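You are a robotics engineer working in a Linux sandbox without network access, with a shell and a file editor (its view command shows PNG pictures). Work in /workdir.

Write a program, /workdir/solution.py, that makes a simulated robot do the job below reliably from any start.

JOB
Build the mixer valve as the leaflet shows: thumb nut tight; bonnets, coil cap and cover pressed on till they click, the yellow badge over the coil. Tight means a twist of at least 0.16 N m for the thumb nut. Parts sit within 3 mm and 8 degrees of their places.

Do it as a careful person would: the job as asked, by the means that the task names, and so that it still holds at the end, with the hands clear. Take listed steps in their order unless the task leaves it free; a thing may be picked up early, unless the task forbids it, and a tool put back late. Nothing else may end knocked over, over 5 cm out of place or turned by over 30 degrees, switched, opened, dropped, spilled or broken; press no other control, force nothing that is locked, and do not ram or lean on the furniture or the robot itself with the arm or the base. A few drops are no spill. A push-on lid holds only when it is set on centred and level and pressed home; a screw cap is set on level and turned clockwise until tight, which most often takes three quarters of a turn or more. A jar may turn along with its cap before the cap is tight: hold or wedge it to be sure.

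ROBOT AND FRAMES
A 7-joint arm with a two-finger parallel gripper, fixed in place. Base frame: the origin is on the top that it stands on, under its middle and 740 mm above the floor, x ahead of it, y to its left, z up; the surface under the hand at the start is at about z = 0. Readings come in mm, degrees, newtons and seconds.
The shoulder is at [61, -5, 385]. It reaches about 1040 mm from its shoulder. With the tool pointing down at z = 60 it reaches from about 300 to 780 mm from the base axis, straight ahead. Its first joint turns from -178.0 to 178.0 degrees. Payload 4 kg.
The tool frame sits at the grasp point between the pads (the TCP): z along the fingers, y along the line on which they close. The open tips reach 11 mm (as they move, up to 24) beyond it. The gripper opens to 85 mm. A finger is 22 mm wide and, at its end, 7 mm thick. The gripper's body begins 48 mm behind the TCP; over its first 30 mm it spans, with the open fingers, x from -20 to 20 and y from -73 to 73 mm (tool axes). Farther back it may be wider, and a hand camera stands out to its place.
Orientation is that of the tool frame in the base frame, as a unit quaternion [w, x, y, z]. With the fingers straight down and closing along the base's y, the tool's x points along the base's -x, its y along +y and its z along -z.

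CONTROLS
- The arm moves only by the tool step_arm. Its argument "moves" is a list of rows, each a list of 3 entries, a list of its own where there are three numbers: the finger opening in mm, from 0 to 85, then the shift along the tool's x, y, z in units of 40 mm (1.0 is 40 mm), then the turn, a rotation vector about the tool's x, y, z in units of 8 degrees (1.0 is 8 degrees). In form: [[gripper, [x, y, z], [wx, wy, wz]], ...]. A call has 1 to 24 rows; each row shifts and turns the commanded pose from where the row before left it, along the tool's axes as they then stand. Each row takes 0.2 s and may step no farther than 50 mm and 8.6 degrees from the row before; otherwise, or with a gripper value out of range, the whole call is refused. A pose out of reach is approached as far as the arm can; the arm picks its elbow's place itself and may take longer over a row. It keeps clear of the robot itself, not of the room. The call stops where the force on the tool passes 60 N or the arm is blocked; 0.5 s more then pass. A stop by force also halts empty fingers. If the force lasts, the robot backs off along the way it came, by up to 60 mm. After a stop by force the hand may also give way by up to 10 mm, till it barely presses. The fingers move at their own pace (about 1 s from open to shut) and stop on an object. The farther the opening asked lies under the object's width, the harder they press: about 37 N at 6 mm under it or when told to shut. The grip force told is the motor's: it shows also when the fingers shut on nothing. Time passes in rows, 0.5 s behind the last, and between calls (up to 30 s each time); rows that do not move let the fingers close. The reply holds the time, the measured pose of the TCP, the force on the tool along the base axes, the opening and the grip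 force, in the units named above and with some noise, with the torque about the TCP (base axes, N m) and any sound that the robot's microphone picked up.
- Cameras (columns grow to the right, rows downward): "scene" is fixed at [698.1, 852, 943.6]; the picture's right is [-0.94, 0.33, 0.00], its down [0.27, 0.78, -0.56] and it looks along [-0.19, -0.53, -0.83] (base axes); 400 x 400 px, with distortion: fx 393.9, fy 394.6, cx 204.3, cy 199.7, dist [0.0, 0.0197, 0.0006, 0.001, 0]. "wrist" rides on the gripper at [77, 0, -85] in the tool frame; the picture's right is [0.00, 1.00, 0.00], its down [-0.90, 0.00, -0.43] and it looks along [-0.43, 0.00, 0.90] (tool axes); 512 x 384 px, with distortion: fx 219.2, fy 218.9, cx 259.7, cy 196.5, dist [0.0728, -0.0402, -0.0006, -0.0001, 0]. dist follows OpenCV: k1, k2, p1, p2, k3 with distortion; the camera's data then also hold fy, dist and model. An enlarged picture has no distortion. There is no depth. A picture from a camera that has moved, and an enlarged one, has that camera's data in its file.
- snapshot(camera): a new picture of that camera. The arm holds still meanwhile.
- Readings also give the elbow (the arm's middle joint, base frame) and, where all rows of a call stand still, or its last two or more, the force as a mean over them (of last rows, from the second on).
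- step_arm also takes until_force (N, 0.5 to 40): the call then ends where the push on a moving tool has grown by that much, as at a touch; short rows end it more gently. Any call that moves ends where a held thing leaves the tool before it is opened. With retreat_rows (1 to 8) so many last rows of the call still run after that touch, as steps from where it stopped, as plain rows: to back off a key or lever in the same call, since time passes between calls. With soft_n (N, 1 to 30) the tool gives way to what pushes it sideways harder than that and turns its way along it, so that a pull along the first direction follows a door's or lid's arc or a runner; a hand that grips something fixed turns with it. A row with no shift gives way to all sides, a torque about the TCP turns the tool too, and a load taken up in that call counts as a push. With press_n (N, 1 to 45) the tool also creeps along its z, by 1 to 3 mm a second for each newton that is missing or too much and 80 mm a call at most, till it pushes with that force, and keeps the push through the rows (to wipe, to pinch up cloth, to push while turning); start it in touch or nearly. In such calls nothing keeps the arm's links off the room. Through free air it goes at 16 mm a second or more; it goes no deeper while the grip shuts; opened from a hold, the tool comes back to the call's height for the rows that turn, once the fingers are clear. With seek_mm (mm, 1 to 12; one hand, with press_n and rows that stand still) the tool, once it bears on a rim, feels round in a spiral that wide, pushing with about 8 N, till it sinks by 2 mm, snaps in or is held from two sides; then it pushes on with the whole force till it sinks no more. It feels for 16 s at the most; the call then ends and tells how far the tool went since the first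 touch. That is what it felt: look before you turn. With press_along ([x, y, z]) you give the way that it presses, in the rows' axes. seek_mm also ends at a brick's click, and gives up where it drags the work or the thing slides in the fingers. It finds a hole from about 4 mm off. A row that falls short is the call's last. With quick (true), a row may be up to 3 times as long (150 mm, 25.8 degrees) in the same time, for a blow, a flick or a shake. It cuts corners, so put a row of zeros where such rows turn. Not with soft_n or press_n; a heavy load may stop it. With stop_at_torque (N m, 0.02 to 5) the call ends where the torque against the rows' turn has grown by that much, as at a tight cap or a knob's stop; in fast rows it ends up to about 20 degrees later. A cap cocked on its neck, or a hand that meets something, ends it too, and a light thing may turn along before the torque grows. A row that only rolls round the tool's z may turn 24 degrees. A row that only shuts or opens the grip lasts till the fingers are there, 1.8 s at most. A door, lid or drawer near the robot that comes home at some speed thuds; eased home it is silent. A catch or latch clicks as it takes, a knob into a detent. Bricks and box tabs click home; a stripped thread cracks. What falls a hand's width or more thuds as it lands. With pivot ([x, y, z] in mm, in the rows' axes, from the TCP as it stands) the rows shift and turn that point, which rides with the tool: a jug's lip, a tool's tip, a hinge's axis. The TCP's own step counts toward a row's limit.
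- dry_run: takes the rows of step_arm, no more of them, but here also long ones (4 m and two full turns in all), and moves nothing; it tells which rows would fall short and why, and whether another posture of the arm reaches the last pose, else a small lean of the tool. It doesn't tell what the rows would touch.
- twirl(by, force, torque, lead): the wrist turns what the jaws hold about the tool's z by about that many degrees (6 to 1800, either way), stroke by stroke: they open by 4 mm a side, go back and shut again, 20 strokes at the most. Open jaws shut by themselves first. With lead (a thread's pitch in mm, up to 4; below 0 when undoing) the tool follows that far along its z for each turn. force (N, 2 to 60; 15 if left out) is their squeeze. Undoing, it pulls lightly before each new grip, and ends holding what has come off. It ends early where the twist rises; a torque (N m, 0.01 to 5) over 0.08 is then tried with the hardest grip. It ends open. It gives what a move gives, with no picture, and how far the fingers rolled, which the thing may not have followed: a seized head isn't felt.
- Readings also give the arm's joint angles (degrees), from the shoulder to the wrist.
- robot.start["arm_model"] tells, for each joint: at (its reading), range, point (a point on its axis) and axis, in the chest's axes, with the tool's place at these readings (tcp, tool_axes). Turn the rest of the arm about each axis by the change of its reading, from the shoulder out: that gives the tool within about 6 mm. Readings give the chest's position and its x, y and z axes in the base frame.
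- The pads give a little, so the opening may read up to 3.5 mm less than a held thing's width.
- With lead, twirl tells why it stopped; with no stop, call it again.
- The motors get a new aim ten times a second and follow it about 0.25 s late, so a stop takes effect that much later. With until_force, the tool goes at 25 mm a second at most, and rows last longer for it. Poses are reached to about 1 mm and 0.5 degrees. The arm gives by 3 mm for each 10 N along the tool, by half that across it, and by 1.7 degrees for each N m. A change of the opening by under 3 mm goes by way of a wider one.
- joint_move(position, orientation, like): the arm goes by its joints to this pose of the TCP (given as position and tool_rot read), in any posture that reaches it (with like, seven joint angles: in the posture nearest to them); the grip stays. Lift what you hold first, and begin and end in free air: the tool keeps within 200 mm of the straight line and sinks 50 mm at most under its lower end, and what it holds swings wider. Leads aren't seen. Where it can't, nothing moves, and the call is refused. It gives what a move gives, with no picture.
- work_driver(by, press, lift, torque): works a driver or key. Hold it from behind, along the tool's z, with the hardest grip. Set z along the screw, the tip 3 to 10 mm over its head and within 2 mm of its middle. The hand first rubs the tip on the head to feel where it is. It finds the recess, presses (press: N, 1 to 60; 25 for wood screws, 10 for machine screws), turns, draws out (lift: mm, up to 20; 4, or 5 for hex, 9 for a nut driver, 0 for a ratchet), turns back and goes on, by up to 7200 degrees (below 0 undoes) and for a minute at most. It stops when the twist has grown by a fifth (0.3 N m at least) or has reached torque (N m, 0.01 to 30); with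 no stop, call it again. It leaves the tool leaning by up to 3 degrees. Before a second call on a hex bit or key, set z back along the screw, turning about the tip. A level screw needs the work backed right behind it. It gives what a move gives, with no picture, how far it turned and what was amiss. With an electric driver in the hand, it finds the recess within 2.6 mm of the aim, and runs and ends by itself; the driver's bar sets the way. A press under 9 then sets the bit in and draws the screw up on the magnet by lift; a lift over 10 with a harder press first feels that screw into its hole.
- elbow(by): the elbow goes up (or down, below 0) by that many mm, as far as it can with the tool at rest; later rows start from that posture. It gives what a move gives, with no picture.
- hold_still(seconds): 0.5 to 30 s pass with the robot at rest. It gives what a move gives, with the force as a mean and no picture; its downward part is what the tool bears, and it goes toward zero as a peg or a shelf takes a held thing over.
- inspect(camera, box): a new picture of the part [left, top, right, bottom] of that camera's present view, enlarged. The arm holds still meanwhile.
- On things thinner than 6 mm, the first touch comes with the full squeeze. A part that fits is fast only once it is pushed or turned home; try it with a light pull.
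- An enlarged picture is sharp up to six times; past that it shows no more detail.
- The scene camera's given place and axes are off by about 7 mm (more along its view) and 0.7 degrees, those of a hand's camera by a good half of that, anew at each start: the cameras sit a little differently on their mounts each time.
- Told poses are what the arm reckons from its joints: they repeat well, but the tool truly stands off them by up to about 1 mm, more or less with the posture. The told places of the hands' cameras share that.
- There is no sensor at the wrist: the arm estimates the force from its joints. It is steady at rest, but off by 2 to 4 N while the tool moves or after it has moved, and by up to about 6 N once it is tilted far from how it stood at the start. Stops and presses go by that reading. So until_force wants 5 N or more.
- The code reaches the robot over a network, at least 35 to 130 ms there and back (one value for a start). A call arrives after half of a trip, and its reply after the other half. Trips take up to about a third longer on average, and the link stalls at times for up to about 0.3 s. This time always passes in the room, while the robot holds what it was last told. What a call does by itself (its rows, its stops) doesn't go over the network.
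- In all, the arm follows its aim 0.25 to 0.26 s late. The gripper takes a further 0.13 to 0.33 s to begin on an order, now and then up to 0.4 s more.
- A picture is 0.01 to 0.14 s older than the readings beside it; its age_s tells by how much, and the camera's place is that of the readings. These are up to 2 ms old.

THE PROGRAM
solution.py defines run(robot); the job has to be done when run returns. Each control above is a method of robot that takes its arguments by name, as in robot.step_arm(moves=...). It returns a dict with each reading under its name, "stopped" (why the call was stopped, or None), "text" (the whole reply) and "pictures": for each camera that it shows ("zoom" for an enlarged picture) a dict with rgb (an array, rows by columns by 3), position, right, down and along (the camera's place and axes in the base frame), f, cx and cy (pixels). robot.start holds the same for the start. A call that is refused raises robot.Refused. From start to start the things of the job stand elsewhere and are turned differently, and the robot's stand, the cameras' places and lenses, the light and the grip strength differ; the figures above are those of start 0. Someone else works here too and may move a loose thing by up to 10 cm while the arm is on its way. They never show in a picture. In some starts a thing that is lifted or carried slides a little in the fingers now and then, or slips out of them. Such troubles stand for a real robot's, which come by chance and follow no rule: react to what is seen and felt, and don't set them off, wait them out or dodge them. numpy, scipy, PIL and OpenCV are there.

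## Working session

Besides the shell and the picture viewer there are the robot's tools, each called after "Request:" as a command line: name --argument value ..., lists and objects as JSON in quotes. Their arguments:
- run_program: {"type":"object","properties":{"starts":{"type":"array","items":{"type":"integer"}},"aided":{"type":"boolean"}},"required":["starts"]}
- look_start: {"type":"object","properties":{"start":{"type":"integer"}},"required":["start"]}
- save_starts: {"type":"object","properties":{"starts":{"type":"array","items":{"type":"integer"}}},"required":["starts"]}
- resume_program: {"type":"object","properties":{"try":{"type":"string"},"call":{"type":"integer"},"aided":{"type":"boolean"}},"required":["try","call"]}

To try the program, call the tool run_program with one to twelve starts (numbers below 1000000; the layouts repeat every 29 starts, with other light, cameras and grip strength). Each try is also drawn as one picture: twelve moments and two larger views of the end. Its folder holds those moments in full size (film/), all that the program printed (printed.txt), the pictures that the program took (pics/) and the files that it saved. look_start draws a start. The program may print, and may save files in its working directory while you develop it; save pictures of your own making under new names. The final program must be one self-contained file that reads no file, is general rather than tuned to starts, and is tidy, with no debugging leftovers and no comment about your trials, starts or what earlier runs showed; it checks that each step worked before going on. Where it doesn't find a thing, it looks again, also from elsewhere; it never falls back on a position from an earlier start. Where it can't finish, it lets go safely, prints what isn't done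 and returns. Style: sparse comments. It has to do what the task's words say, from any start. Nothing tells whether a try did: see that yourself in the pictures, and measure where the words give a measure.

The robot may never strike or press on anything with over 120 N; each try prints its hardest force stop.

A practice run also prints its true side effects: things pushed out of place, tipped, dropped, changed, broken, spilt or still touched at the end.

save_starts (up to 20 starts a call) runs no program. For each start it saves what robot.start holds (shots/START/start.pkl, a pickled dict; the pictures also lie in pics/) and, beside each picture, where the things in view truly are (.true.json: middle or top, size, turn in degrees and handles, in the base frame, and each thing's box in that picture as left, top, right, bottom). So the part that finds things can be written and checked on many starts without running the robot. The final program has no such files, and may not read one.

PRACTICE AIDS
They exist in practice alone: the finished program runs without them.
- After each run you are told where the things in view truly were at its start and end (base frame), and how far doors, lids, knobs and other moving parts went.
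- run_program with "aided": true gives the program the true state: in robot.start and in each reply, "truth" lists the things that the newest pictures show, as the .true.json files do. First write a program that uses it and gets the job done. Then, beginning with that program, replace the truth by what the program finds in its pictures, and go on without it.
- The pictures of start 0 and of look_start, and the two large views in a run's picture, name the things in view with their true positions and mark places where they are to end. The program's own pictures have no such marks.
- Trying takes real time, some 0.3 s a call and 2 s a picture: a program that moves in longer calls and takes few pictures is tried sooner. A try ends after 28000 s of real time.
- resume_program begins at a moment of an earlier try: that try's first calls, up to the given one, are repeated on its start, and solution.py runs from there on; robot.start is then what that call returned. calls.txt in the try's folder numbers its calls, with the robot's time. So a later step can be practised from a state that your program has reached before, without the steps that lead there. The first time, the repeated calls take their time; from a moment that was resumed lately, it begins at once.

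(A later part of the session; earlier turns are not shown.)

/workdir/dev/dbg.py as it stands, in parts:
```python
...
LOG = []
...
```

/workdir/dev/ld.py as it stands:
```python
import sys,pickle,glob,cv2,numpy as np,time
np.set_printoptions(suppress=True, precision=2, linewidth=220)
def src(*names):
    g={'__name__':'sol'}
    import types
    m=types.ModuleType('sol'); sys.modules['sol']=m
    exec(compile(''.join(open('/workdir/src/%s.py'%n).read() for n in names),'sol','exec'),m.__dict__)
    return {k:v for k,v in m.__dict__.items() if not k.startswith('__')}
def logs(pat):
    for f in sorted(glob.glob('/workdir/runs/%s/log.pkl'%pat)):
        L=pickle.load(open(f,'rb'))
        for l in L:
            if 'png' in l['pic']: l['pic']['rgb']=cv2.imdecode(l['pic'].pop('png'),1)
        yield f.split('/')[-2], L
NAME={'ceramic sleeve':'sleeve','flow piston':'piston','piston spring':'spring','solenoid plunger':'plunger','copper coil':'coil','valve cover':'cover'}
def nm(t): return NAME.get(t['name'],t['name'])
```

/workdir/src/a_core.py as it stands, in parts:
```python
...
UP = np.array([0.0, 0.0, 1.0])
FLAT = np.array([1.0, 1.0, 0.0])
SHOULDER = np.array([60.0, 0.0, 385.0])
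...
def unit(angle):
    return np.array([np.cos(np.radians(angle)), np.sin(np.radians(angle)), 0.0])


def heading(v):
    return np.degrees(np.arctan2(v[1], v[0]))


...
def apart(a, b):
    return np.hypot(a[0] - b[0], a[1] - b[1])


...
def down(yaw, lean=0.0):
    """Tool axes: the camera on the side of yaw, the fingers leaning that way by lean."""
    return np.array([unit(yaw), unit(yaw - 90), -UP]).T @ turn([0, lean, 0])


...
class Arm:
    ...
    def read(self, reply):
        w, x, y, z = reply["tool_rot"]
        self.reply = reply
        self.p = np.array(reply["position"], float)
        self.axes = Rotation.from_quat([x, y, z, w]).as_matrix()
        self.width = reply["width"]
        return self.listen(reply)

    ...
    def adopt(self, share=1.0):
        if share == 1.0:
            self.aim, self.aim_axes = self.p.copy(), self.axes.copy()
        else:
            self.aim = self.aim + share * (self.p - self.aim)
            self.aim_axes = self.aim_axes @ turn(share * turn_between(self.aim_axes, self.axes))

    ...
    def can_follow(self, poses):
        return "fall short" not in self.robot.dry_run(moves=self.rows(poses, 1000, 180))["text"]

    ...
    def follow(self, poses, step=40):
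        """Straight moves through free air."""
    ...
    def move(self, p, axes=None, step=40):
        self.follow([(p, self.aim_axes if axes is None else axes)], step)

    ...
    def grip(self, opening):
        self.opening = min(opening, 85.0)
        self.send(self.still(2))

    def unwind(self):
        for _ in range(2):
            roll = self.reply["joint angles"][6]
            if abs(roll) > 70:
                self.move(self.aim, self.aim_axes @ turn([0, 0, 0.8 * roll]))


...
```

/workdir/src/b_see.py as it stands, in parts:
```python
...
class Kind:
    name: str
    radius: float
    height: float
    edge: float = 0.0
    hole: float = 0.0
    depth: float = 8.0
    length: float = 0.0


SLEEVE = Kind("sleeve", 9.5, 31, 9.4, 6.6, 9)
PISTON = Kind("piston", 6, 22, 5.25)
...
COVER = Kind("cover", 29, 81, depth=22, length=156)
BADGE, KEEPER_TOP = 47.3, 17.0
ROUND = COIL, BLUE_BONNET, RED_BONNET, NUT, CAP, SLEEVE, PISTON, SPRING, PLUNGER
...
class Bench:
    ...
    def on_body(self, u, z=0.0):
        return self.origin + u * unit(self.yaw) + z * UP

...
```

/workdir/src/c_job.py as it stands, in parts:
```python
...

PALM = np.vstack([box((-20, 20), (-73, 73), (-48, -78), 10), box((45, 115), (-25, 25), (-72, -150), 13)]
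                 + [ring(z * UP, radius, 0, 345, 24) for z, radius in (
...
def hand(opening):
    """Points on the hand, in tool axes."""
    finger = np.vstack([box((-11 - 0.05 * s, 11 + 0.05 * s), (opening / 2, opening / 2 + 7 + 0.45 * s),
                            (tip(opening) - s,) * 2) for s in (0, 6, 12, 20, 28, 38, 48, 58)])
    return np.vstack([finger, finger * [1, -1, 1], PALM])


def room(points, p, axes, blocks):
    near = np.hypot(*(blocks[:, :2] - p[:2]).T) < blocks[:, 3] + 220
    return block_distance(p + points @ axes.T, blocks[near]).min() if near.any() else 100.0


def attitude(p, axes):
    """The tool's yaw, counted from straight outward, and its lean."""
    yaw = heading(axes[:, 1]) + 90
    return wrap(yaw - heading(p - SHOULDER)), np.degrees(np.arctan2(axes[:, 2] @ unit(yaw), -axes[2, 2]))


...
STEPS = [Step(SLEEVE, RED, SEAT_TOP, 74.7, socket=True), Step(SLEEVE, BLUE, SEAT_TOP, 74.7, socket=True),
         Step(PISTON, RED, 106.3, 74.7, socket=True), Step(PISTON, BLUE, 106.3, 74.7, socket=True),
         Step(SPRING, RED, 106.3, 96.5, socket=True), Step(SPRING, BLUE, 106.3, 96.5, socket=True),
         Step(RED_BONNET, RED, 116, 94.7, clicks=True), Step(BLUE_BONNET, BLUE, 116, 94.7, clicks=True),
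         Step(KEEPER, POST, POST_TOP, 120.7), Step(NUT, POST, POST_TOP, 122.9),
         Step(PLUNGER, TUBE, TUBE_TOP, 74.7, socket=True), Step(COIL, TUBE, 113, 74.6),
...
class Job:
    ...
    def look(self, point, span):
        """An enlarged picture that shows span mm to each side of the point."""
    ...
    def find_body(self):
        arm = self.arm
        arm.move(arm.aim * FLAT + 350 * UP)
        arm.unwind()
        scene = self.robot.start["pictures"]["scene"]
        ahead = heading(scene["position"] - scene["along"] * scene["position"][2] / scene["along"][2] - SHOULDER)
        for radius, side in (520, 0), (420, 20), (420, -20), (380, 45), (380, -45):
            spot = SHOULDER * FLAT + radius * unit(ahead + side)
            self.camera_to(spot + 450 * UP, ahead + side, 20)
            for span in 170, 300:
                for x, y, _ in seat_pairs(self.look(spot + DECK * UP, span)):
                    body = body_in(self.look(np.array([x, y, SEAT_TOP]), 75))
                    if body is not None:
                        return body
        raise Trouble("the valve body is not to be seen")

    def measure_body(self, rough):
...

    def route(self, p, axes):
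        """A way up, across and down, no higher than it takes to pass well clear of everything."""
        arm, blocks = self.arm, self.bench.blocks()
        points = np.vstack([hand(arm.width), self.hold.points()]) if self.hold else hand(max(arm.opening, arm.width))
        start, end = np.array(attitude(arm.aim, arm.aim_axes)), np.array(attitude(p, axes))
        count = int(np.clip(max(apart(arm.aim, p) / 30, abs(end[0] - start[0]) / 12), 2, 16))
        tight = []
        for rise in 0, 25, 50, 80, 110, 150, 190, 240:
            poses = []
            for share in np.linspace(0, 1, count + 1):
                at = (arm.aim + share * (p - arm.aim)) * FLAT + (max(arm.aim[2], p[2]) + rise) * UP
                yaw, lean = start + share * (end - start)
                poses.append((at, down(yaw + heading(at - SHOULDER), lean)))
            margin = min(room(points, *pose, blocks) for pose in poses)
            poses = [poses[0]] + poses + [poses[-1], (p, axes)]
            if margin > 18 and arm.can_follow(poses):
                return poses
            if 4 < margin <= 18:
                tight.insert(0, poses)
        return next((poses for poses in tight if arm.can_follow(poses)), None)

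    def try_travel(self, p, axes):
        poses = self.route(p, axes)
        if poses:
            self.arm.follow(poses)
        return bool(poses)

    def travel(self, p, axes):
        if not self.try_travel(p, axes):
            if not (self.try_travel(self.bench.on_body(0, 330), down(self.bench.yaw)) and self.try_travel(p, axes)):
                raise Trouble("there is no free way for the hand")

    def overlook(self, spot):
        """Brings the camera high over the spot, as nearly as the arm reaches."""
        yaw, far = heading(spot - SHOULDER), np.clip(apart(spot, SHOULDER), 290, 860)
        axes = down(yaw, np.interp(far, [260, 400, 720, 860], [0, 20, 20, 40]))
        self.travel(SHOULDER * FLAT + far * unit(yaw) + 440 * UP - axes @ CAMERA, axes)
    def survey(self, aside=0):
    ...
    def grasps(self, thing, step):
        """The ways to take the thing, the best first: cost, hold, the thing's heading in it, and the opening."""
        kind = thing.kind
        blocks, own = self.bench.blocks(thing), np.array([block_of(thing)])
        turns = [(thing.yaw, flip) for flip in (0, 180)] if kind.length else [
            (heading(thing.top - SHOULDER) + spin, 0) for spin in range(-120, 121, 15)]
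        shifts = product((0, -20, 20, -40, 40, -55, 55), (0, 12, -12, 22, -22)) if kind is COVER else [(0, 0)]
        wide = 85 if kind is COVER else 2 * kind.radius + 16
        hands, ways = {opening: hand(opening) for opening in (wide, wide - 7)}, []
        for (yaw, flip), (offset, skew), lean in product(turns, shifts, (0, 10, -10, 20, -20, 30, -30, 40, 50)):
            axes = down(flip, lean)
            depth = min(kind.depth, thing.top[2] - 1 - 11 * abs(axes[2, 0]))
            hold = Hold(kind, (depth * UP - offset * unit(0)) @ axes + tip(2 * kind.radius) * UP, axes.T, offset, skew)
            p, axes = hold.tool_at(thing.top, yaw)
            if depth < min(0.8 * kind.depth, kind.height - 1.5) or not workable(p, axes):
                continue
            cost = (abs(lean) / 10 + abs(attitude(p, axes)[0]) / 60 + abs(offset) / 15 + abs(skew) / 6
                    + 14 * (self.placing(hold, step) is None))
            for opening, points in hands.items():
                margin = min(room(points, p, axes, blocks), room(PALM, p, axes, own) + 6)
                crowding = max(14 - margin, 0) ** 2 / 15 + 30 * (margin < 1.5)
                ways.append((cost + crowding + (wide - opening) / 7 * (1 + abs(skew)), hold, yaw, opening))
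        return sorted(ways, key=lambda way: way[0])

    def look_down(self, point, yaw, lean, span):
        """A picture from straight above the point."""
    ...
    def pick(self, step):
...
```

View /workdir/pics/m.png

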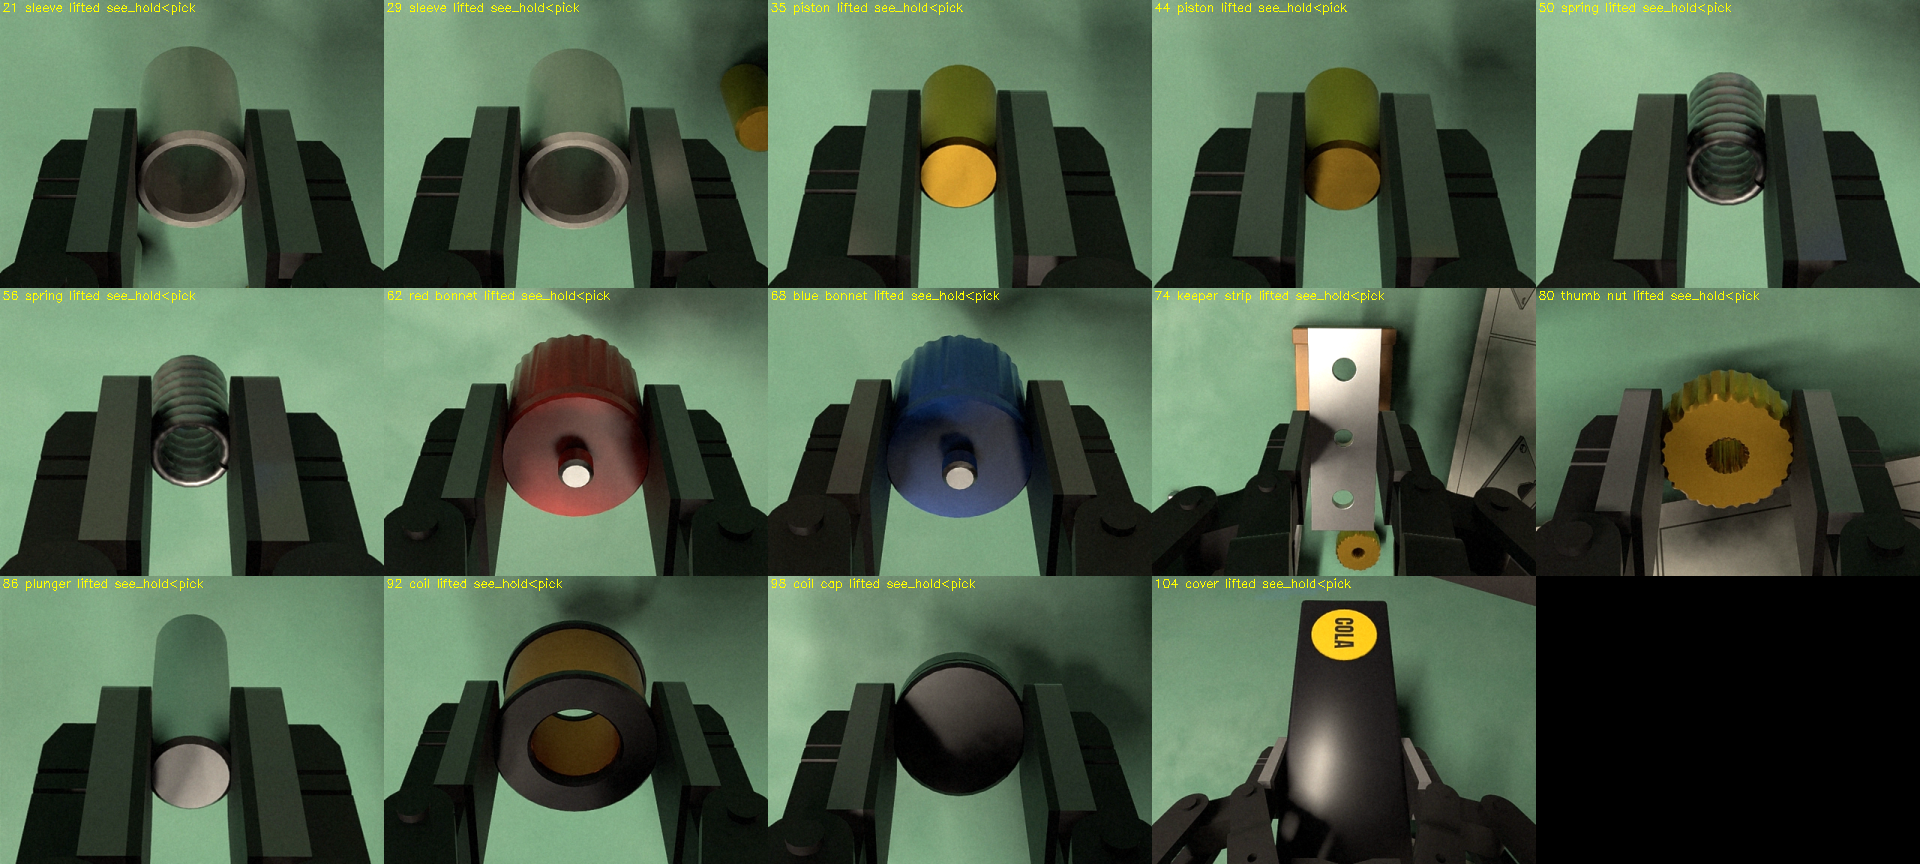

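```bash
cd /workdir/runs; grep -n 'width: 0' 014_start18/spy.txt | head -2 | cut -c1-80; n=$(grep -n 'width: 0' 014_start18/spy.txt | head -1 | cut -d: -f1); sed -n "$((n-4)),$((n+1))p" 014_start18/spy.txt | cut -c1-420; echo; n=$(grep -n 'left the tool' 014_start13/spy.txt | head -1 | cut -d: -f1); sed -n "$((n-7)),$((n+1))p" 014_start13/spy.txt | cut -c1-520; cd ../dev; python - <<'E'
from ld import *
n,L=next(logs('014_start18'))
print(L[74]['truth'][0])
E
```

```text
262:262 step_arm {'moves': 3} time: 295.2 | position: [549.3, 80.6, 70.7] | cont
258 step_arm {'moves': 3} time: 291.1 | position: [549.6, 81.7, 43.9] | contact_force: [0.4, -0.6, 0.6] | width: 42.4 | gripper_force: 0.0 | joint angles: [15.2, 54.8, 9.5, 96.5, -15.7, 30.0, 58.3] | elbow: [394.0, 85.0, 625.9] | joints allow a turn about the tool's z of: [270.0, -180.0]
259 step_arm {'moves': 3, 'until_force': 8} time: 292.3 | position: [549.9, 81.1, 30.7] | contact_force: [1.1, -0.8, 1.5] | width: 42.4 | gripper_force: 0.1 | joint angles: [14.9, 56.4, 9.0, 96.2, -15.9, 28.6, 58.4] | elbow: [401.0, 85.1, 616.8] | joints allow a turn about the tool's z of: [270.0, -180.0]
260 step_arm {'moves': 2} time: 293.9 | position: [549.7, 81.0, 30.4] | contact_force: [1.4, -1.3, 2.4] | mean force: [1.31, -1.05, 2.23] | width: 25.2 | gripper_force: 43.1 | joint angles: [14.8, 56.4, 9.0, 96.3, -15.9, 28.5, 58.4] | elbow: [401.0, 85.1, 616.8] | joints allow a turn about the tool's z of: [270.0, -180.0]
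261 inspect {'camera': 'wrist', 'box': [200, 191, 326, 285]} 4.09 times; it has an f, cx and cy of its own
262 step_arm {'moves': 3} time: 295.2 | position: [549.3, 80.6, 70.7] | contact_force: [1.3, -0.8, 0.3] | width: 0.0 | gripper_force: 1.7 | joint angles: [15.4, 51.6, 10.0, 96.9, -14.6, 32.7, 57.4] | elbow: [380.0, 83.1, 645.0] | joints allow a turn about the tool's z of: [270.0, -180.0]
263 inspect {'camera': 'wrist', 'box': [200, 191, 326, 285]} 4.09 times; it has an f, cx and cy of its own

207 step_arm {'moves': 3} time: 234.2 | position: [302.1, 54.9, 52.8] | contact_force: [1.2, -1.1, 0.5] | width: 45.5 | gripper_force: 0.0 | joint angles: [14.2, 46.9, 2.0, 134.0, -7.8, 9.3, 8.0] | elbow: [358.9, 70.0, 672.0] | joints allow a turn about the tool's z of: [250.0, -250.0]
208 step_arm {'moves': 4, 'until_force': 8} time: 235.6 | position: [301.4, 55.5, 34.3] | contact_force: [-0.2, -1.1, -0.1] | width: 45.5 | gripper_force: 0.0 | joint angles: [13.9, 50.4, 1.3, 133.7, -8.0, 6.1, 8.0] | elbow: [375.9, 73.0, 652.9] | joints allow a turn about the tool's z of: [250.0, -250.0]
209 step_arm {'moves': 2} time: 237.2 | position: [301.4, 55.5, 34.4] | contact_force: [-0.2, -0.4, -0.4] | mean force: [-0.17, -0.64, -0.4] | width: 28.7 | gripper_force: 40.1 | joint angles: [13.9, 50.4, 1.3, 133.7, -8.0, 6.1, 8.0] | elbow: [375.9, 73.0, 652.9] | joints allow a turn about the tool's z of: [250.0, -250.0]
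210 inspect {'camera': 'wrist', 'box': [196, 191, 333, 294]} 3.76 times; it has an f, cx and cy of its own
211 step_arm {'moves': 3} time: 238.5 | position: [300.9, 55.8, 74.7] | contact_force: [0.4, -0.8, -1.1] | width: 28.7 | gripper_force: 39.9 | joint angles: [15.0, 42.8, 2.8, 134.4, -7.5, 13.1, 7.6] | elbow: [338.1, 68.7, 694.0] | joints allow a turn about the tool's z of: [250.0, -250.0]
212 inspect {'camera': 'wrist', 'box': [196, 191, 333, 294]} 3.76 times; it has an f, cx and cy of its own
213 dry_run {'moves': 14} every row is in reach
214 step_arm {'moves': 18} time: 241.8 | position: [471.3, 145.7, 199.9] | contact_force: [-0.1, 0.8, 0.0] | width: 0.0 | gripper_force: 32.2 | joint angles: [22.9, 37.7, 3.1, 94.9, 0.5, 57.3, 13.0] | elbow: [300.2, 96.0, 716.9] | joints allow a turn about the tool's z of: [250.0, -220.0] | heard: thud | stopped in row 13: the held thing left the tool; the commanded pose is now the measured one
{'name': 'ceramic sleeve', 'centre': [502.0, -15.0, 90.0], 'size': [19.0, 19.0, 31.0], 'yaw': -175.0, 'tilt': 0, 'foot_top_z': [74.0, 105.0]}
```

```bash
cd /workdir; cp -r src src_old1; python - <<'E'
import re
p='src/a_core.py'; s=open(p).read()
s=s.replace('''    def unwind(self):''','''    def straighten(self):
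        """Takes the plain posture: elbow up, wrist untwisted."""
        outward = heading(self.p)
        x, y, z, w = Rotation.from_matrix(down(outward)).as_quat()
        self.read(self.robot.joint_move(position=self.p.tolist(), orientation=[w, x, y, z],
                                        like=[outward, 25, 0, 90, 0, 65, 0]))
        self.adopt()

    def unwind(self):''')
open(p,'w').write(s)
p='src/b_see.py'; s=open(p).read()
a=s.index('SLEEVE = Kind'); b=s.index('BADGE, KEEPER_TOP')
s=s[:a]+'''SLEEVE = Kind("sleeve", 9.5, 31, 14, 9.4, 6.6)
PISTON = Kind("piston", 6, 22, 11, 5.25)
SPRING = Kind("spring", 6, 19, 11, 5.3)
BLUE_BONNET = Kind("blue bonnet", 14.5, 26, 19, 14.1)
RED_BONNET = Kind("red bonnet", 14.5, 26, 19, 14.1)
KEEPER = Kind("keeper strip", 13, 3, 11, length=84)
NUT = Kind("thumb nut", 13, 15, 11.5, 12.1, 3.3)
PLUNGER = Kind("plunger", 6, 38, 16, 5.25)
COIL = Kind("coil", 18, 27, 18, 17.3, 9.7)
CAP = Kind("coil cap", 12.5, 15, 11.5, 12.1)
COVER = Kind("cover", 29, 81, 32, length=156)
'''+s[b:]
s=s.replace('''    edge: float = 0.0
    hole: float = 0.0
    depth: float = 8.0
''','''    depth: float
    edge: float = 0.0
    hole: float = 0.0
''')
open(p,'w').write(s)
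p='src/c_job.py'; s=open(p).read()
s=s.replace('''        arm.move(arm.aim * FLAT + 350 * UP)
        arm.unwind()
''','''        arm.move(arm.aim * FLAT + 380 * UP)
        arm.straighten()
''')
s=s.replace("if depth < min(0.8 * kind.depth, kind.height - 1.5) or","if depth < min(0.55 * kind.depth, kind.height - 1.5) or")
open(p,'w').write(s)
E
cat > dev/e8.py <<'E'
def main(robot):
    job = Job(robot); arm = job.arm
    job.measure_body(job.find_body()); job.tag = 'survey'; job.survey(0)
    bench = job.bench
    import random
    rnd = random.Random(int(robot.start['position'][0] * 10))
    NAME={'ceramic sleeve':'sleeve','flow piston':'piston','piston spring':'spring','solenoid plunger':'plunger','copper coil':'coil','valve cover':'cover'}
    for step in STEPS:
        try:
            job.pick(step)
        except Trouble as e:
            print('PICKFAIL', step.kind.name, e); job.hold = None; continue
        kind = step.kind
        foot, speed = rnd.choice([(45, 20), (45, 40), (140, 20), (140, 40), (20, 20)])
        if kind is COVER: foot = 45
        way = (bench.origin - arm.p) * FLAT; way /= np.linalg.norm(way)
        try:
            arm.move(arm.aim + (foot - job.foot()) * UP)
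            p0 = arm.aim.copy()
            arm.opening = min(2 * kind.radius + 8, 85)
            arm.move(arm.aim + way * speed * 3.5, step=speed)
        except Trouble as e:
            pass
        job.hold = None
        arm.opening = 85
        robot.hold_still(seconds=6)
        T = [t for t in robot.snapshot(camera='scene')['truth'] if NAME.get(t['name'], t['name']) == kind.name]
        print('DROP', kind.name, foot, speed, p0, [(round(apart(t['centre'], p0)), t['centre'][2], t['tilt']) for t in T], arm.heard); arm.heard = ''
        arm.move(arm.aim * FLAT + 200 * UP)
    job.tag = 'after'
    bench.things = []
    for aside in 0, 200, -200:
        job.survey(aside)
    seen = {}
    for l in LOG[-24:]:
        for t in l['truth']: seen[(t['name'], round(t['centre'][0] / 8), round(t['centre'][1] / 8))] = t
    for t in seen.values():
        if t['tilt'] > 5 or 'keeper' in t['name']:
            c = np.array(t['centre']); print(t)
            job.tag = 'close ' + NAME.get(t['name'], t['name'])
            try:
                job.look_down(c, heading(c - SHOULDER), 0, 45)
                job.tag = 'side ' + NAME.get(t['name'], t['name'])
                ax = down(heading(c - SHOULDER))
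                if job.try_travel(c + 70 * UP, ax): job.look(c, 35)
            except Trouble as e: print(e)
E
./mk dev/dbg.py dev/e8.py
```

```text
(no output)
```

Request:
run_program --starts '[8,27,1,3]' --aided true

```text
start 8: the program ran to its end; ended at 102 s after 73 calls; force stops 1, the hardest at 66 N; side effects: mv sleeve1 broken; picture: runs/015_start8/film.png
truly, at the start (base frame, mm): ceramic sleeve middle [543.0, 214.0, 16.0], turned -146.0 degrees; flow piston middle [276.0, 173.0, 11.0], turned -169.0 degrees; piston spring middle [344.0, 194.0, 10.0], turned -175.0 degrees; ceramic sleeve middle [419.0, 200.0, 16.0], turned -124.0 degrees; flow piston middle [444.0, 121.0, 11.0], turned -103.0 degrees; piston spring middle [371.0, 120.0, 10.0], turned -133.0 degrees; keeper strip middle [639.0, 390.0, 16.0], turned -121.0 degrees; solenoid plunger middle [613.0, 305.0, 19.0], turned -104.0 degrees; copper coil middle [525.0, 495.0, 14.0], turned -141.0 degrees; blue bonnet middle [385.0, 43.0, 16.0], turned -171.0 degrees; red bonnet middle [454.0, 53.0, 16.0], turned -159.0 degrees; thumb nut middle [522.0, 401.0, 8.0], turned -131.0 degrees; coil cap middle [613.0, 548.0, 8.0], turned -113.0 degrees; valve cover middle [783.0, 376.0, 41.0], turned -133.0 degrees; leaflet middle [754.0, 109.0, 133.0], turned -131.0 degrees
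truly, at the end (base frame, mm): ceramic sleeve middle [552.0, 206.0, 9.0], turned -134.0 degrees; flow piston middle [276.0, 173.0, 11.0], turned -169.0 degrees; piston spring middle [344.0, 194.0, 10.0], turned -175.0 degrees; flow piston middle [444.0, 121.0, 11.0], turned -103.0 degrees; piston spring middle [371.0, 120.0, 10.0], turned -133.0 degrees; keeper strip middle [639.0, 390.0, 16.0], turned -121.0 degrees; solenoid plunger middle [613.0, 305.0, 19.0], turned -104.0 degrees; copper coil middle [525.0, 495.0, 14.0], turned -141.0 degrees; blue bonnet middle [385.0, 43.0, 16.0], turned -171.0 degrees; red bonnet middle [454.0, 53.0, 16.0], turned -159.0 degrees; thumb nut middle [522.0, 401.0, 8.0], turned -131.0 degrees; coil cap middle [613.0, 548.0, 8.0], turned -113.0 degrees; valve cover middle [783.0, 376.0, 41.0], turned -133.0 degrees; keeper rest middle [639.0, 390.0, 7.0], turned -121.0 degrees; leaflet middle [754.0, 109.0, 133.0], turned -131.0 degrees
FAILED Trouble('stopped in row 3: the force on the tool passed its limit at 66 N (the readings are from after the stop); the commanded pose is now the measured one')

start 27: the program ran to its end; ended at 196 s after 150 calls; force stops 1, the hardest at 60 N; side effects: none; picture: runs/015_start27/film.png
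truly, at the start (base frame, mm): ceramic sleeve middle [564.0, 102.0, 16.0], turned -153.0 degrees; flow piston middle [366.0, 230.0, 11.0], turned -100.0 degrees; piston spring middle [338.0, 136.0, 10.0], turned -125.0 degrees; ceramic sleeve middle [446.0, 167.0, 16.0], turned -150.0 degrees; flow piston middle [513.0, 54.0, 11.0], turned -103.0 degrees; piston spring middle [471.0, 136.0, 10.0], turned -128.0 degrees; keeper strip middle [687.0, 201.0, 16.0], turned -126.0 degrees; solenoid plunger middle [700.0, 355.0, 19.0], turned -172.0 degrees; copper coil middle [629.0, 468.0, 14.0], turned -173.0 degrees; blue bonnet middle [410.0, 85.0, 16.0], turned -106.0 degrees; red bonnet middle [408.0, -36.0, 16.0], turned -160.0 degrees; thumb nut middle [528.0, 268.0, 8.0], turned -164.0 degrees; coil cap middle [755.0, 319.0, 8.0], turned -156.0 degrees; valve cover middle [836.0, 296.0, 41.0], turned -128.0 degrees; leaflet middle [704.0, -55.0, 133.0], turned -127.0 degrees
truly, at the end (base frame, mm): ceramic sleeve middle [567.0, 119.0, 16.0], turned -159.0 degrees; piston spring middle [338.0, 136.0, 10.0], turned -125.0 degrees; ceramic sleeve middle [466.0, 207.0, 9.0], turned 149.0 degrees; flow piston middle [515.0, 48.0, 6.0], turned -16.0 degrees; piston spring middle [481.0, 142.0, 10.0], turned -119.0 degrees; keeper strip middle [687.0, 201.0, 16.0], turned -126.0 degrees; blue bonnet middle [410.0, 85.0, 16.0], turned -106.0 degrees; red bonnet middle [408.0, -36.0, 16.0], turned -160.0 degrees; thumb nut middle [528.0, 268.0, 8.0], turned -164.0 degrees; valve cover middle [836.0, 296.0, 41.0], turned -128.0 degrees; keeper rest middle [687.0, 201.0, 7.0], turned -126.0 degrees; leaflet middle [704.0, -55.0, 133.0], turned -127.0 degrees
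FAILED Trouble('stopped in row 3: the force on the tool passed its limit at 60 N (the readings are from after the stop); the commanded pose is now the measured one')

start 1: the program ran to its end; ended at 371 s after 265 calls; force stops 1, the hardest at 60 N; side effects: none; picture: runs/015_start1/film.png
truly, at the start (base frame, mm): ceramic sleeve middle [475.0, 247.0, 16.0], turned -108.0 degrees; flow piston middle [389.0, 238.0, 11.0], turned -140.0 degrees; piston spring middle [376.0, 79.0, 10.0], turned -157.0 degrees; ceramic sleeve middle [480.0, 118.0, 16.0], turned -119.0 degrees; flow piston middle [351.0, 129.0, 11.0], turned -139.0 degrees; piston spring middle [428.0, 48.0, 10.0], turned -111.0 degrees; keeper strip middle [726.0, 293.0, 16.0], turned -136.0 degrees; solenoid plunger middle [576.0, 433.0, 19.0], turned -154.0 degrees; copper coil middle [601.0, 390.0, 14.0], turned -113.0 degrees; blue bonnet middle [398.0, 138.0, 16.0], turned -149.0 degrees; red bonnet middle [395.0, -68.0, 16.0], turned -124.0 degrees; thumb nut middle [626.0, 317.0, 8.0], turned -135.0 degrees; coil cap middle [641.0, 525.0, 8.0], turned -104.0 degrees; valve cover middle [808.0, 407.0, 41.0], turned -137.0 degrees; leaflet middle [753.0, 103.0, 133.0], turned -137.0 degrees
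truly, at the end (base frame, mm): ceramic sleeve middle [493.0, 240.0, 16.0], turned -89.0 degrees; flow piston middle [390.0, 236.0, 11.0], turned -115.0 degrees; piston spring middle [412.0, 89.0, 6.0], turned 160.0 degrees; ceramic sleeve middle [482.0, 118.0, 9.0], turned -45.0 degrees; flow piston middle [218.0, 114.0, 6.0], turned -68.0 degrees; piston spring middle [434.0, 75.0, 6.0], turned -119.0 degrees; keeper strip middle [722.0, 279.0, 13.0], turned -157.0 degrees; solenoid plunger middle [576.0, 433.0, 19.0], turned -154.0 degrees; copper coil middle [601.0, 390.0, 14.0], turned -112.0 degrees; blue bonnet middle [435.0, 151.0, 16.0], turned -158.0 degrees; red bonnet middle [410.0, -34.0, 16.0], turned -113.0 degrees; thumb nut middle [640.0, 394.0, 8.0], turned 55.0 degrees; coil cap middle [641.0, 525.0, 8.0], turned -104.0 degrees; valve cover middle [808.0, 407.0, 41.0], turned -137.0 degrees; keeper rest middle [730.0, 293.0, 7.0], turned -141.0 degrees; leaflet middle [753.0, 103.0, 133.0], turned -137.0 degrees
FAILED Trouble('stopped in row 3: the force on the tool passed its limit at 60 N (the readings are from after the stop); the commanded pose is now the measured one')

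start 3: the program ran to its end; ended at 124 s after 91 calls; force stops 1, the hardest at 60 N; side effects: none; picture: runs/015_start3/film.png
truly, at the start (base frame, mm): ceramic sleeve middle [465.0, -336.0, 16.0], turned -173.0 degrees; flow piston middle [403.0, -86.0, 11.0], turned 163.0 degrees; piston spring middle [354.0, -284.0, 10.0], turned -151.0 degrees; ceramic sleeve middle [479.0, -186.0, 16.0], turned 144.0 degrees; flow piston middle [433.0, -154.0, 11.0], turned 170.0 degrees; piston spring middle [285.0, -337.0, 10.0], turned 171.0 degrees; keeper strip middle [662.0, -347.0, 16.0], turned 178.0 degrees; solenoid plunger middle [680.0, -135.0, 19.0], turned -178.0 degrees; copper coil middle [769.0, -109.0, 14.0], turned 156.0 degrees; blue bonnet middle [346.0, -115.0, 16.0], turned 157.0 degrees; red bonnet middle [368.0, -357.0, 16.0], turned 180.0 degrees; thumb nut middle [686.0, -259.0, 8.0], turned -150.0 degrees; coil cap middle [911.0, -198.0, 8.0], turned 166.0 degrees; valve cover middle [860.0, -328.0, 41.0], turned -174.0 degrees; keeper rest middle [662.0, -347.0, 7.0], turned 178.0 degrees; leaflet middle [653.0, -493.0, 133.0], turned 178.0 degrees
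truly, at the end (base frame, mm): ceramic sleeve middle [483.0, -320.0, 16.0], turned 180.0 degrees; flow piston middle [403.0, -86.0, 11.0], turned 163.0 degrees; piston spring middle [354.0, -284.0, 10.0], turned -151.0 degrees; ceramic sleeve middle [511.0, -124.0, 9.0], turned -180.0 degrees; flow piston middle [452.0, -178.0, 6.0], turned 104.0 degrees; piston spring middle [285.0, -337.0, 10.0], turned 171.0 degrees; keeper strip middle [662.0, -347.0, 16.0], turned 178.0 degrees; solenoid plunger middle [680.0, -135.0, 19.0], turned -178.0 degrees; copper coil middle [769.0, -109.0, 14.0], turned 156.0 degrees; blue bonnet middle [346.0, -115.0, 16.0], turned 157.0 degrees; red bonnet middle [368.0, -357.0, 16.0], turned 180.0 degrees; thumb nut middle [686.0, -259.0, 8.0], turned -150.0 degrees; coil cap middle [911.0, -198.0, 8.0], turned 166.0 degrees; valve cover middle [860.0, -328.0, 41.0], turned -174.0 degrees; keeper rest middle [662.0, -347.0, 7.0], turned 178.0 degrees; leaflet middle [653.0, -493.0, 133.0], turned 178.0 degrees
FAILED Trouble('stopped in row 4: the force on the tool passed its limit at 60 N (the readings are from after the stop); the commanded pose is now the measured one')
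```

```bash
cd /workdir/runs; for s in 8 27 1 3; do echo == $s; grep 'DROP\|PICKFAIL\|MISSED\|NOT' 015_start$s/out.txt | cut -c1-200; grep -B4 -m1 'passed its limit' 015_start$s/spy.txt | cut -c1-150; grep -A12 Traceback 015_start$s/out.txt | grep -v '\^\|File' | head -4; done; grep joint_move 015_start8/spy.txt 015_start27/spy.txt | cut -c1-500; grep heard 015_start8/spy.txt | sed 's/ time.*| heard/ heard/'
```

```text
== 8
DROP sleeve 140 40 [411.07 195.38 180.41] [(133, 16.0, 0), (9379, -60745.0, 110)] heard: thud
DROP sleeve 45 20 [542.45 213.65  86.66] [(12, 9.0, 90), (9511, -60745.0, 110)] 
69 step_arm {'moves': 2} time: 92.8 | position: [542.4, 213.6, 86.6] | contact_force: [-0.2, 0.0, -1.1] | width: 18.4 | gripper_force: 37.7 | joint an
70 step_arm {'moves': 5} time: 94.4 | position: [529.1, 243.8, 90.2] | contact_force: [27.8, -34.1, -0.6] | width: 26.4 | gripper_force: 0.1 | joint a
71 hold_still {'seconds': 6} time: 101.0 | position: [529.2, 244.0, 90.2] | contact_force: [27.9, -33.7, -1.1] | mean force: [28.19, -33.93, -1.01] | 
72 snapshot {'camera': 'scene'} taken
73 step_arm {'moves': 4} time: 102.2 | position: [518.6, 249.6, 111.6] | contact_force: [0.6, 1.7, 0.5] | width: 29.2 | gripper_force: 0.9 | joint ang
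Traceback (most recent call last):
== 27
NOT THERE AT HOVER
DROP sleeve 140 20 [564.13 102.76 181.78] [(16, 16.0, 0), (166, 16.0, 0)] heard: thud
DROP sleeve 20 20 [455.62 228.97  61.53] [(157, 16.0, 0), (24, 9.0, 90)] 
DROP piston 45 20 [514.08  54.28  81.37] [(230, 11.0, 0), (6, 6.0, 90)] 
DROP piston 45 40 [366.4  230.38  80.72] [(56, 6.0, 90), (235, 6.0, 90)] 
DROP spring 20 20 [465.04 130.2   51.29] [(127, 10.0, 0), (20, 10.0, 0)] 
146 step_arm {'moves': 2} time: 186.8 | position: [464.9, 130.1, 51.1] | contact_force: [-0.3, 0.4, 1.2] | width: 12.0 | gripper_force: 39.8 | joint a
147 step_arm {'moves': 5} time: 188.4 | position: [504.5, 148.8, 45.2] | contact_force: [-23.9, -28.6, 4.5] | width: 22.4 | gripper_force: 2.8 | joint
148 hold_still {'seconds': 6} time: 194.9 | position: [505.4, 148.6, 44.2] | contact_force: [-24.0, -29.4, 2.2] | mean force: [-24.33, -29.49, 2.55] |
149 snapshot {'camera': 'scene'} taken
150 step_arm {'moves': 5} time: 196.0 | position: [493.5, 156.3, 52.9] | contact_force: [-1.8, -3.9, 2.9] | width: 47.2 | gripper_force: 1.3 | joint a
Traceback (most recent call last):
== 1
DROP sleeve 20 20 [481.36 117.53  61.09] [(130, 16.0, 0), (1, 9.0, 90)] 
DROP sleeve 140 20 [476.35 246.87 181.46] [(18, 16.0, 0), (129, 9.0, 90)] heard: thud
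DROP piston 140 40 [352.46 129.07 176.18] [(115, 11.0, 0), (135, 6.0, 90)] heard: thud
DROP piston 45 20 [390.02 237.68  80.31] [(2, 11.0, 0), (212, 6.0, 90)] 
DROP spring 45 40 [377.17  79.06  77.28] [(36, 6.0, 90), (60, 10.0, 0)] 
DROP spring 140 20 [429.67  47.47 172.73] [(45, 6.0, 90), (28, 6.0, 90)] heard: thud
DROP red bonnet 20 20 [395.45 -67.8   51.19] [(37, 16.0, 0)] 
DROP blue bonnet 20 20 [406.03 138.08  50.84] [(32, 16.0, 0)] 
DROP keeper strip 45 40 [724.47 289.9   62.6 ] [(11, 13.0, 171)] 
DROP thumb nut 45 20 [627.53 316.95  72.94] [(78, 8.0, 0)] 
261 step_arm {'moves': 2} time: 361.9 | position: [627.4, 317.1, 73.1] | contact_force: [0.1, -0.1, 1.1] | width: 26.0 | gripper_force: 44.1 | joint a
262 step_arm {'moves': 5} time: 363.5 | position: [609.6, 278.5, 72.5] | contact_force: [16.2, 29.7, -12.3] | width: 34.5 | gripper_force: 3.0 | joint
263 hold_still {'seconds': 6} time: 370.1 | position: [609.5, 278.4, 72.6] | contact_force: [16.8, 30.1, -11.5] | mean force: [16.66, 30.14, -11.64] |
264 snapshot {'camera': 'scene'} taken
265 step_arm {'moves': 5} time: 371.4 | position: [608.1, 277.5, 87.6] | contact_force: [1.0, 0.6, 1.3] | width: 75.7 | gripper_force: 1.1 | joint ang
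Traceback (most recent call last):
== 3
DROP sleeve 140 40 [ 479.9  -185.7   181.75] [(151, 16.0, 0), (69, 9.0, 90)] heard: thud
DROP sleeve 45 20 [ 465.42 -336.02   87.27] [(24, 16.0, 0), (217, 9.0, 90)] 
DROP piston 45 40 [ 434.19 -153.83   80.34] [(75, 11.0, 0), (30, 6.0, 90)] 
87 step_arm {'moves': 2} time: 114.4 | position: [434.3, -153.9, 80.3] | contact_force: [-0.4, -0.5, -0.3] | width: 11.7 | gripper_force: 36.9 | joint
88 step_arm {'moves': 5} time: 115.9 | position: [521.7, -223.6, 81.8] | contact_force: [-17.6, 32.4, 13.6] | width: 18.0 | gripper_force: 0.0 | joint
89 hold_still {'seconds': 6} time: 122.5 | position: [521.7, -223.6, 81.8] | contact_force: [-17.8, 32.3, 13.4] | mean force: [-17.76, 32.51, 13.44] |
90 snapshot {'camera': 'scene'} taken
91 step_arm {'moves': 4} time: 123.8 | position: [520.9, -242.1, 142.9] | contact_force: [0.5, 0.2, 0.4] | width: 75.7 | gripper_force: 1.0 | joint an
Traceback (most recent call last):
015_start8/spy.txt:2 joint_move {'position': [443.3, 5.0, 380.0], 'orientation': [np.float64(0.0), np.float64(0.9999840992877952), np.float64(0.005639252749890282), np.float64(0.0)], 'like': [np.float64(0.6462141894447632), 25, 0, 90, 0, 65, 0]} time: 8.4 | position: [443.8, 5.2, 379.6] | contact_force: [1.6, 0.9, 0.0] | width: 85.2 | gripper_force: 0.0 | joint angles: [-6.0, 12.5, -8.2, 97.6, 1.9, 70.1, -2.0] | elbow: [149.0, -14.9, 796.0]
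015_start27/spy.txt:2 joint_move {'position': [418.2, 7.1, 379.8], 'orientation': [np.float64(0.0), np.float64(0.9999639776033892), np.float64(0.008487843990601178), np.float64(0.0)], 'like': [np.float64(0.9726469547066843), 25, 0, 90, 0, 65, 0]} time: 8.1 | position: [418.0, 7.1, 380.2] | contact_force: [-1.3, 0.8, 0.0] | width: 85.2 | gripper_force: 0.1 | joint angles: [-11.1, 9.3, -14.1, 101.7, 2.4, 69.2, -2.8] | elbow: [124.0, -18.1, 800.0]
52 step_arm {'moves': 5} heard: thud
53 hold_still {'seconds': 6} heard: crash
```

View /workdir/runs/015_start8/film.png

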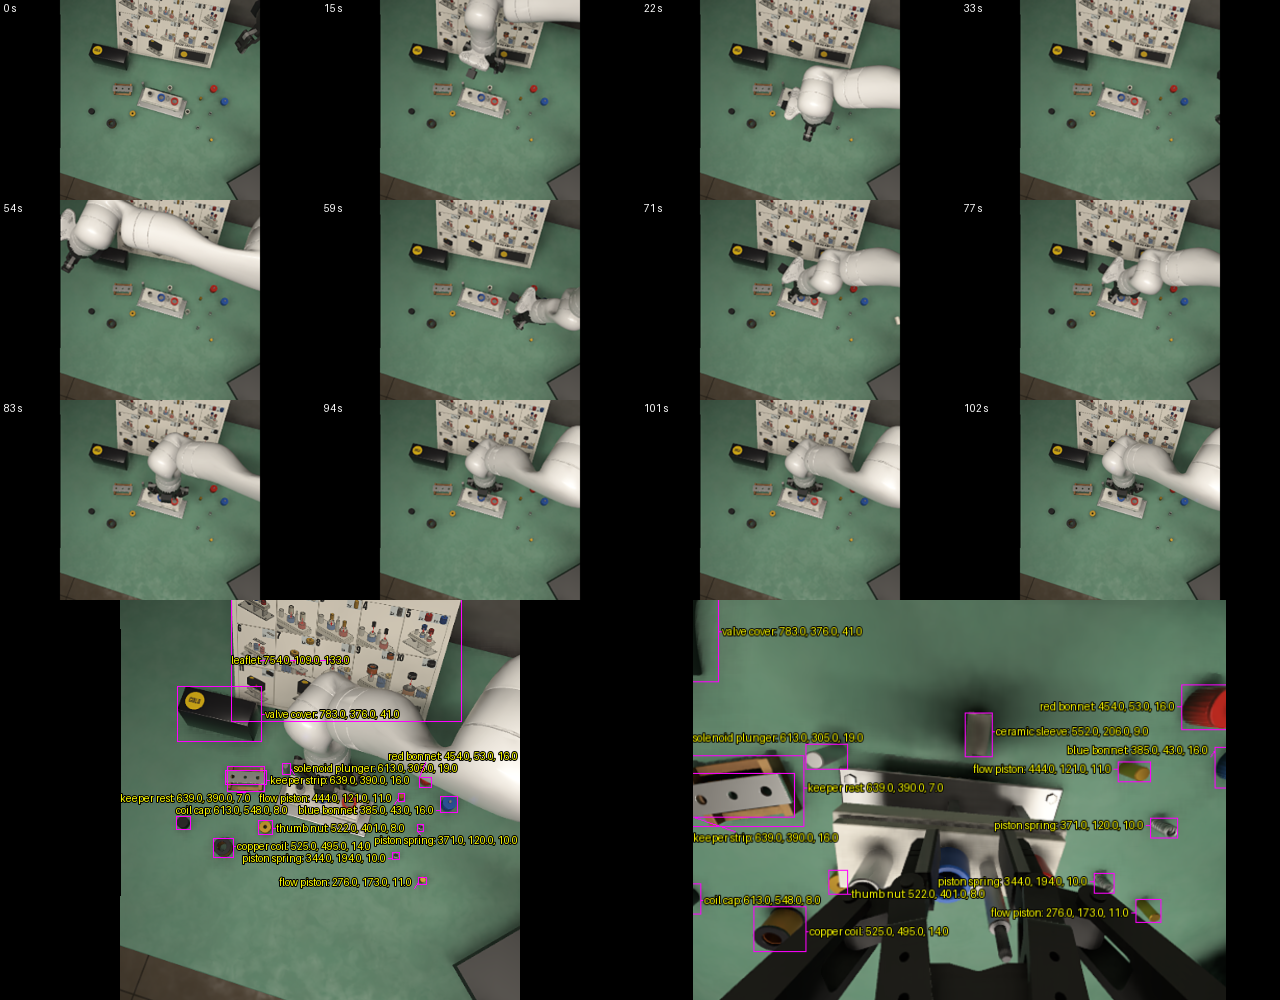

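```bash
cd /workdir; python - <<'E'
p='src/c_job.py'; s=open(p).read()
a=s.index('    def route(self'); b=s.index('    def travel(self')
s=s[:a]+'''    def route(self, p, axes):
        """A way to the pose, clear of everything; a held part stays low over the bench for as long as it can."""
        arm, blocks = self.arm, self.bench.blocks()
        if self.hold:
            points = np.vstack([hand(arm.width), self.hold.points()])
        else:
            points = hand(max(arm.opening, arm.width))
        start, end = np.array(attitude(arm.aim, arm.aim_axes)), np.array(attitude(p, axes))
        count = int(np.clip(np.ceil(max(apart(arm.aim, p) / 25, abs(end - start).max() / 12)), 2, 18))
        line = []
        for share in np.linspace(0, 1, count + 1):
            at, (yaw, lean) = (arm.aim + share * (p - arm.aim)) * FLAT, start + share * (end - start)
            line.append((at, down(yaw + heading(at - SHOULDER), lean)))

        def lowest(at, turned, margin):
            z = max(CARRY - (points @ turned[2]).min(), 0 if self.hold else max(arm.aim[2], p[2]))
            while room(points, at + z * UP, turned, blocks) < margin:
                z += 10
            return z

        for margin, rise in (16, 0), (16, 60), (6, 0):
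            z = np.array([lowest(*pose, margin) + rise for pose in line])
            z = ndimage.maximum_filter1d(np.minimum(np.maximum.accumulate(z), np.maximum.accumulate(z[::-1])[::-1]), 3)
            poses = [(at + height * UP, turned) for (at, turned), height in zip(line, z)]
            poses = [poses[0], *poses, poses[-1], (p, axes)]
            if arm.can_follow(poses):
                return poses
        return None

    def try_travel(self, p, axes):
        poses = self.route(p, axes)
        if poses:
            self.arm.follow(poses, 25 if self.hold else 40)
        return bool(poses)

'''+s[b:]
s=s.replace("PALM = np.vstack","CARRY = 44\nPALM = np.vstack")
open(p,'w').write(s)
E
cat > dev/e8.py <<'E'
def main(robot):
    job = Job(robot); arm = job.arm
    job.measure_body(job.find_body()); job.tag = 'survey'; job.survey(0)
    bench = job.bench
    import random
    rnd = random.Random(int(robot.start['position'][0] * 10))
    NAME={'ceramic sleeve':'sleeve','flow piston':'piston','piston spring':'spring','solenoid plunger':'plunger','copper coil':'coil','valve cover':'cover'}
    spots = [bench.on_body(u) + v * unit(bench.yaw + 90) for v in (230, 320) for u in (-260, -190, -120, -50, 20, 90, 160)]
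    if bench.leaflet and (np.array(bench.leaflet[0][:2]) - bench.origin[:2]) @ unit(bench.yaw + 90)[:2] > 0:
        spots = [bench.on_body(u) - v * unit(bench.yaw + 90) for v in (230, 320) for u in (-260, -190, -120, -50, 20, 90, 160)]
    spots = [s for s in spots if 330 < apart(s, SHOULDER) < 720]
    rnd.shuffle(spots)
    for step in [STEPS[i] for i in (0, 2, 4, 6, 7, 8, 9, 10, 11, 12)]:
        try:
            job.pick(step)
            kind = step.kind
            spot = spots.pop()
            job.travel(spot + 120 * UP, down(heading(spot - SHOULDER), 10))
            lean = 10 if kind is KEEPER else rnd.choice([55, 70, 80])
            job.travel(spot + rnd.choice([70, 90]) * UP, down(heading(spot - SHOULDER) + rnd.uniform(-30, 30), lean))
            job.hold = None
            arm.grip(85)
            arm.move(arm.aim + 60 * UP)
        except (Trouble, IndexError) as e:
            print('PICKFAIL', step.kind.name, e); job.hold = None; continue
    job.tag = 'after'
    bench.things = [t for t in bench.things if t.kind is COVER]
    for aside in 0, 270 * np.sign((spot - bench.origin) @ unit(bench.yaw + 90)):
        job.survey(aside)
    seen = {}
    for l in LOG[-16:]:
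        for t in l['truth']: seen[(t['name'], round(t['centre'][0] / 20), round(t['centre'][1] / 20))] = t
    for t in seen.values():
        if t.get('tilt', 0) > 5 or 'keeper strip' in t['name']:
            c = np.array(t['centre']); print(t)
            job.tag = 'close ' + NAME.get(t['name'], t['name'])
            try:
                job.look_down(c, heading(c - SHOULDER), 0, 55)
                job.tag = 'side ' + NAME.get(t['name'], t['name'])
                ax = down(heading(c - SHOULDER))
                if job.try_travel(c + 70 * UP, ax): job.look(c, 35)
            except Trouble as e: print(e)
E
./mk dev/dbg.py dev/e8.py
```

```text
(no output)
```

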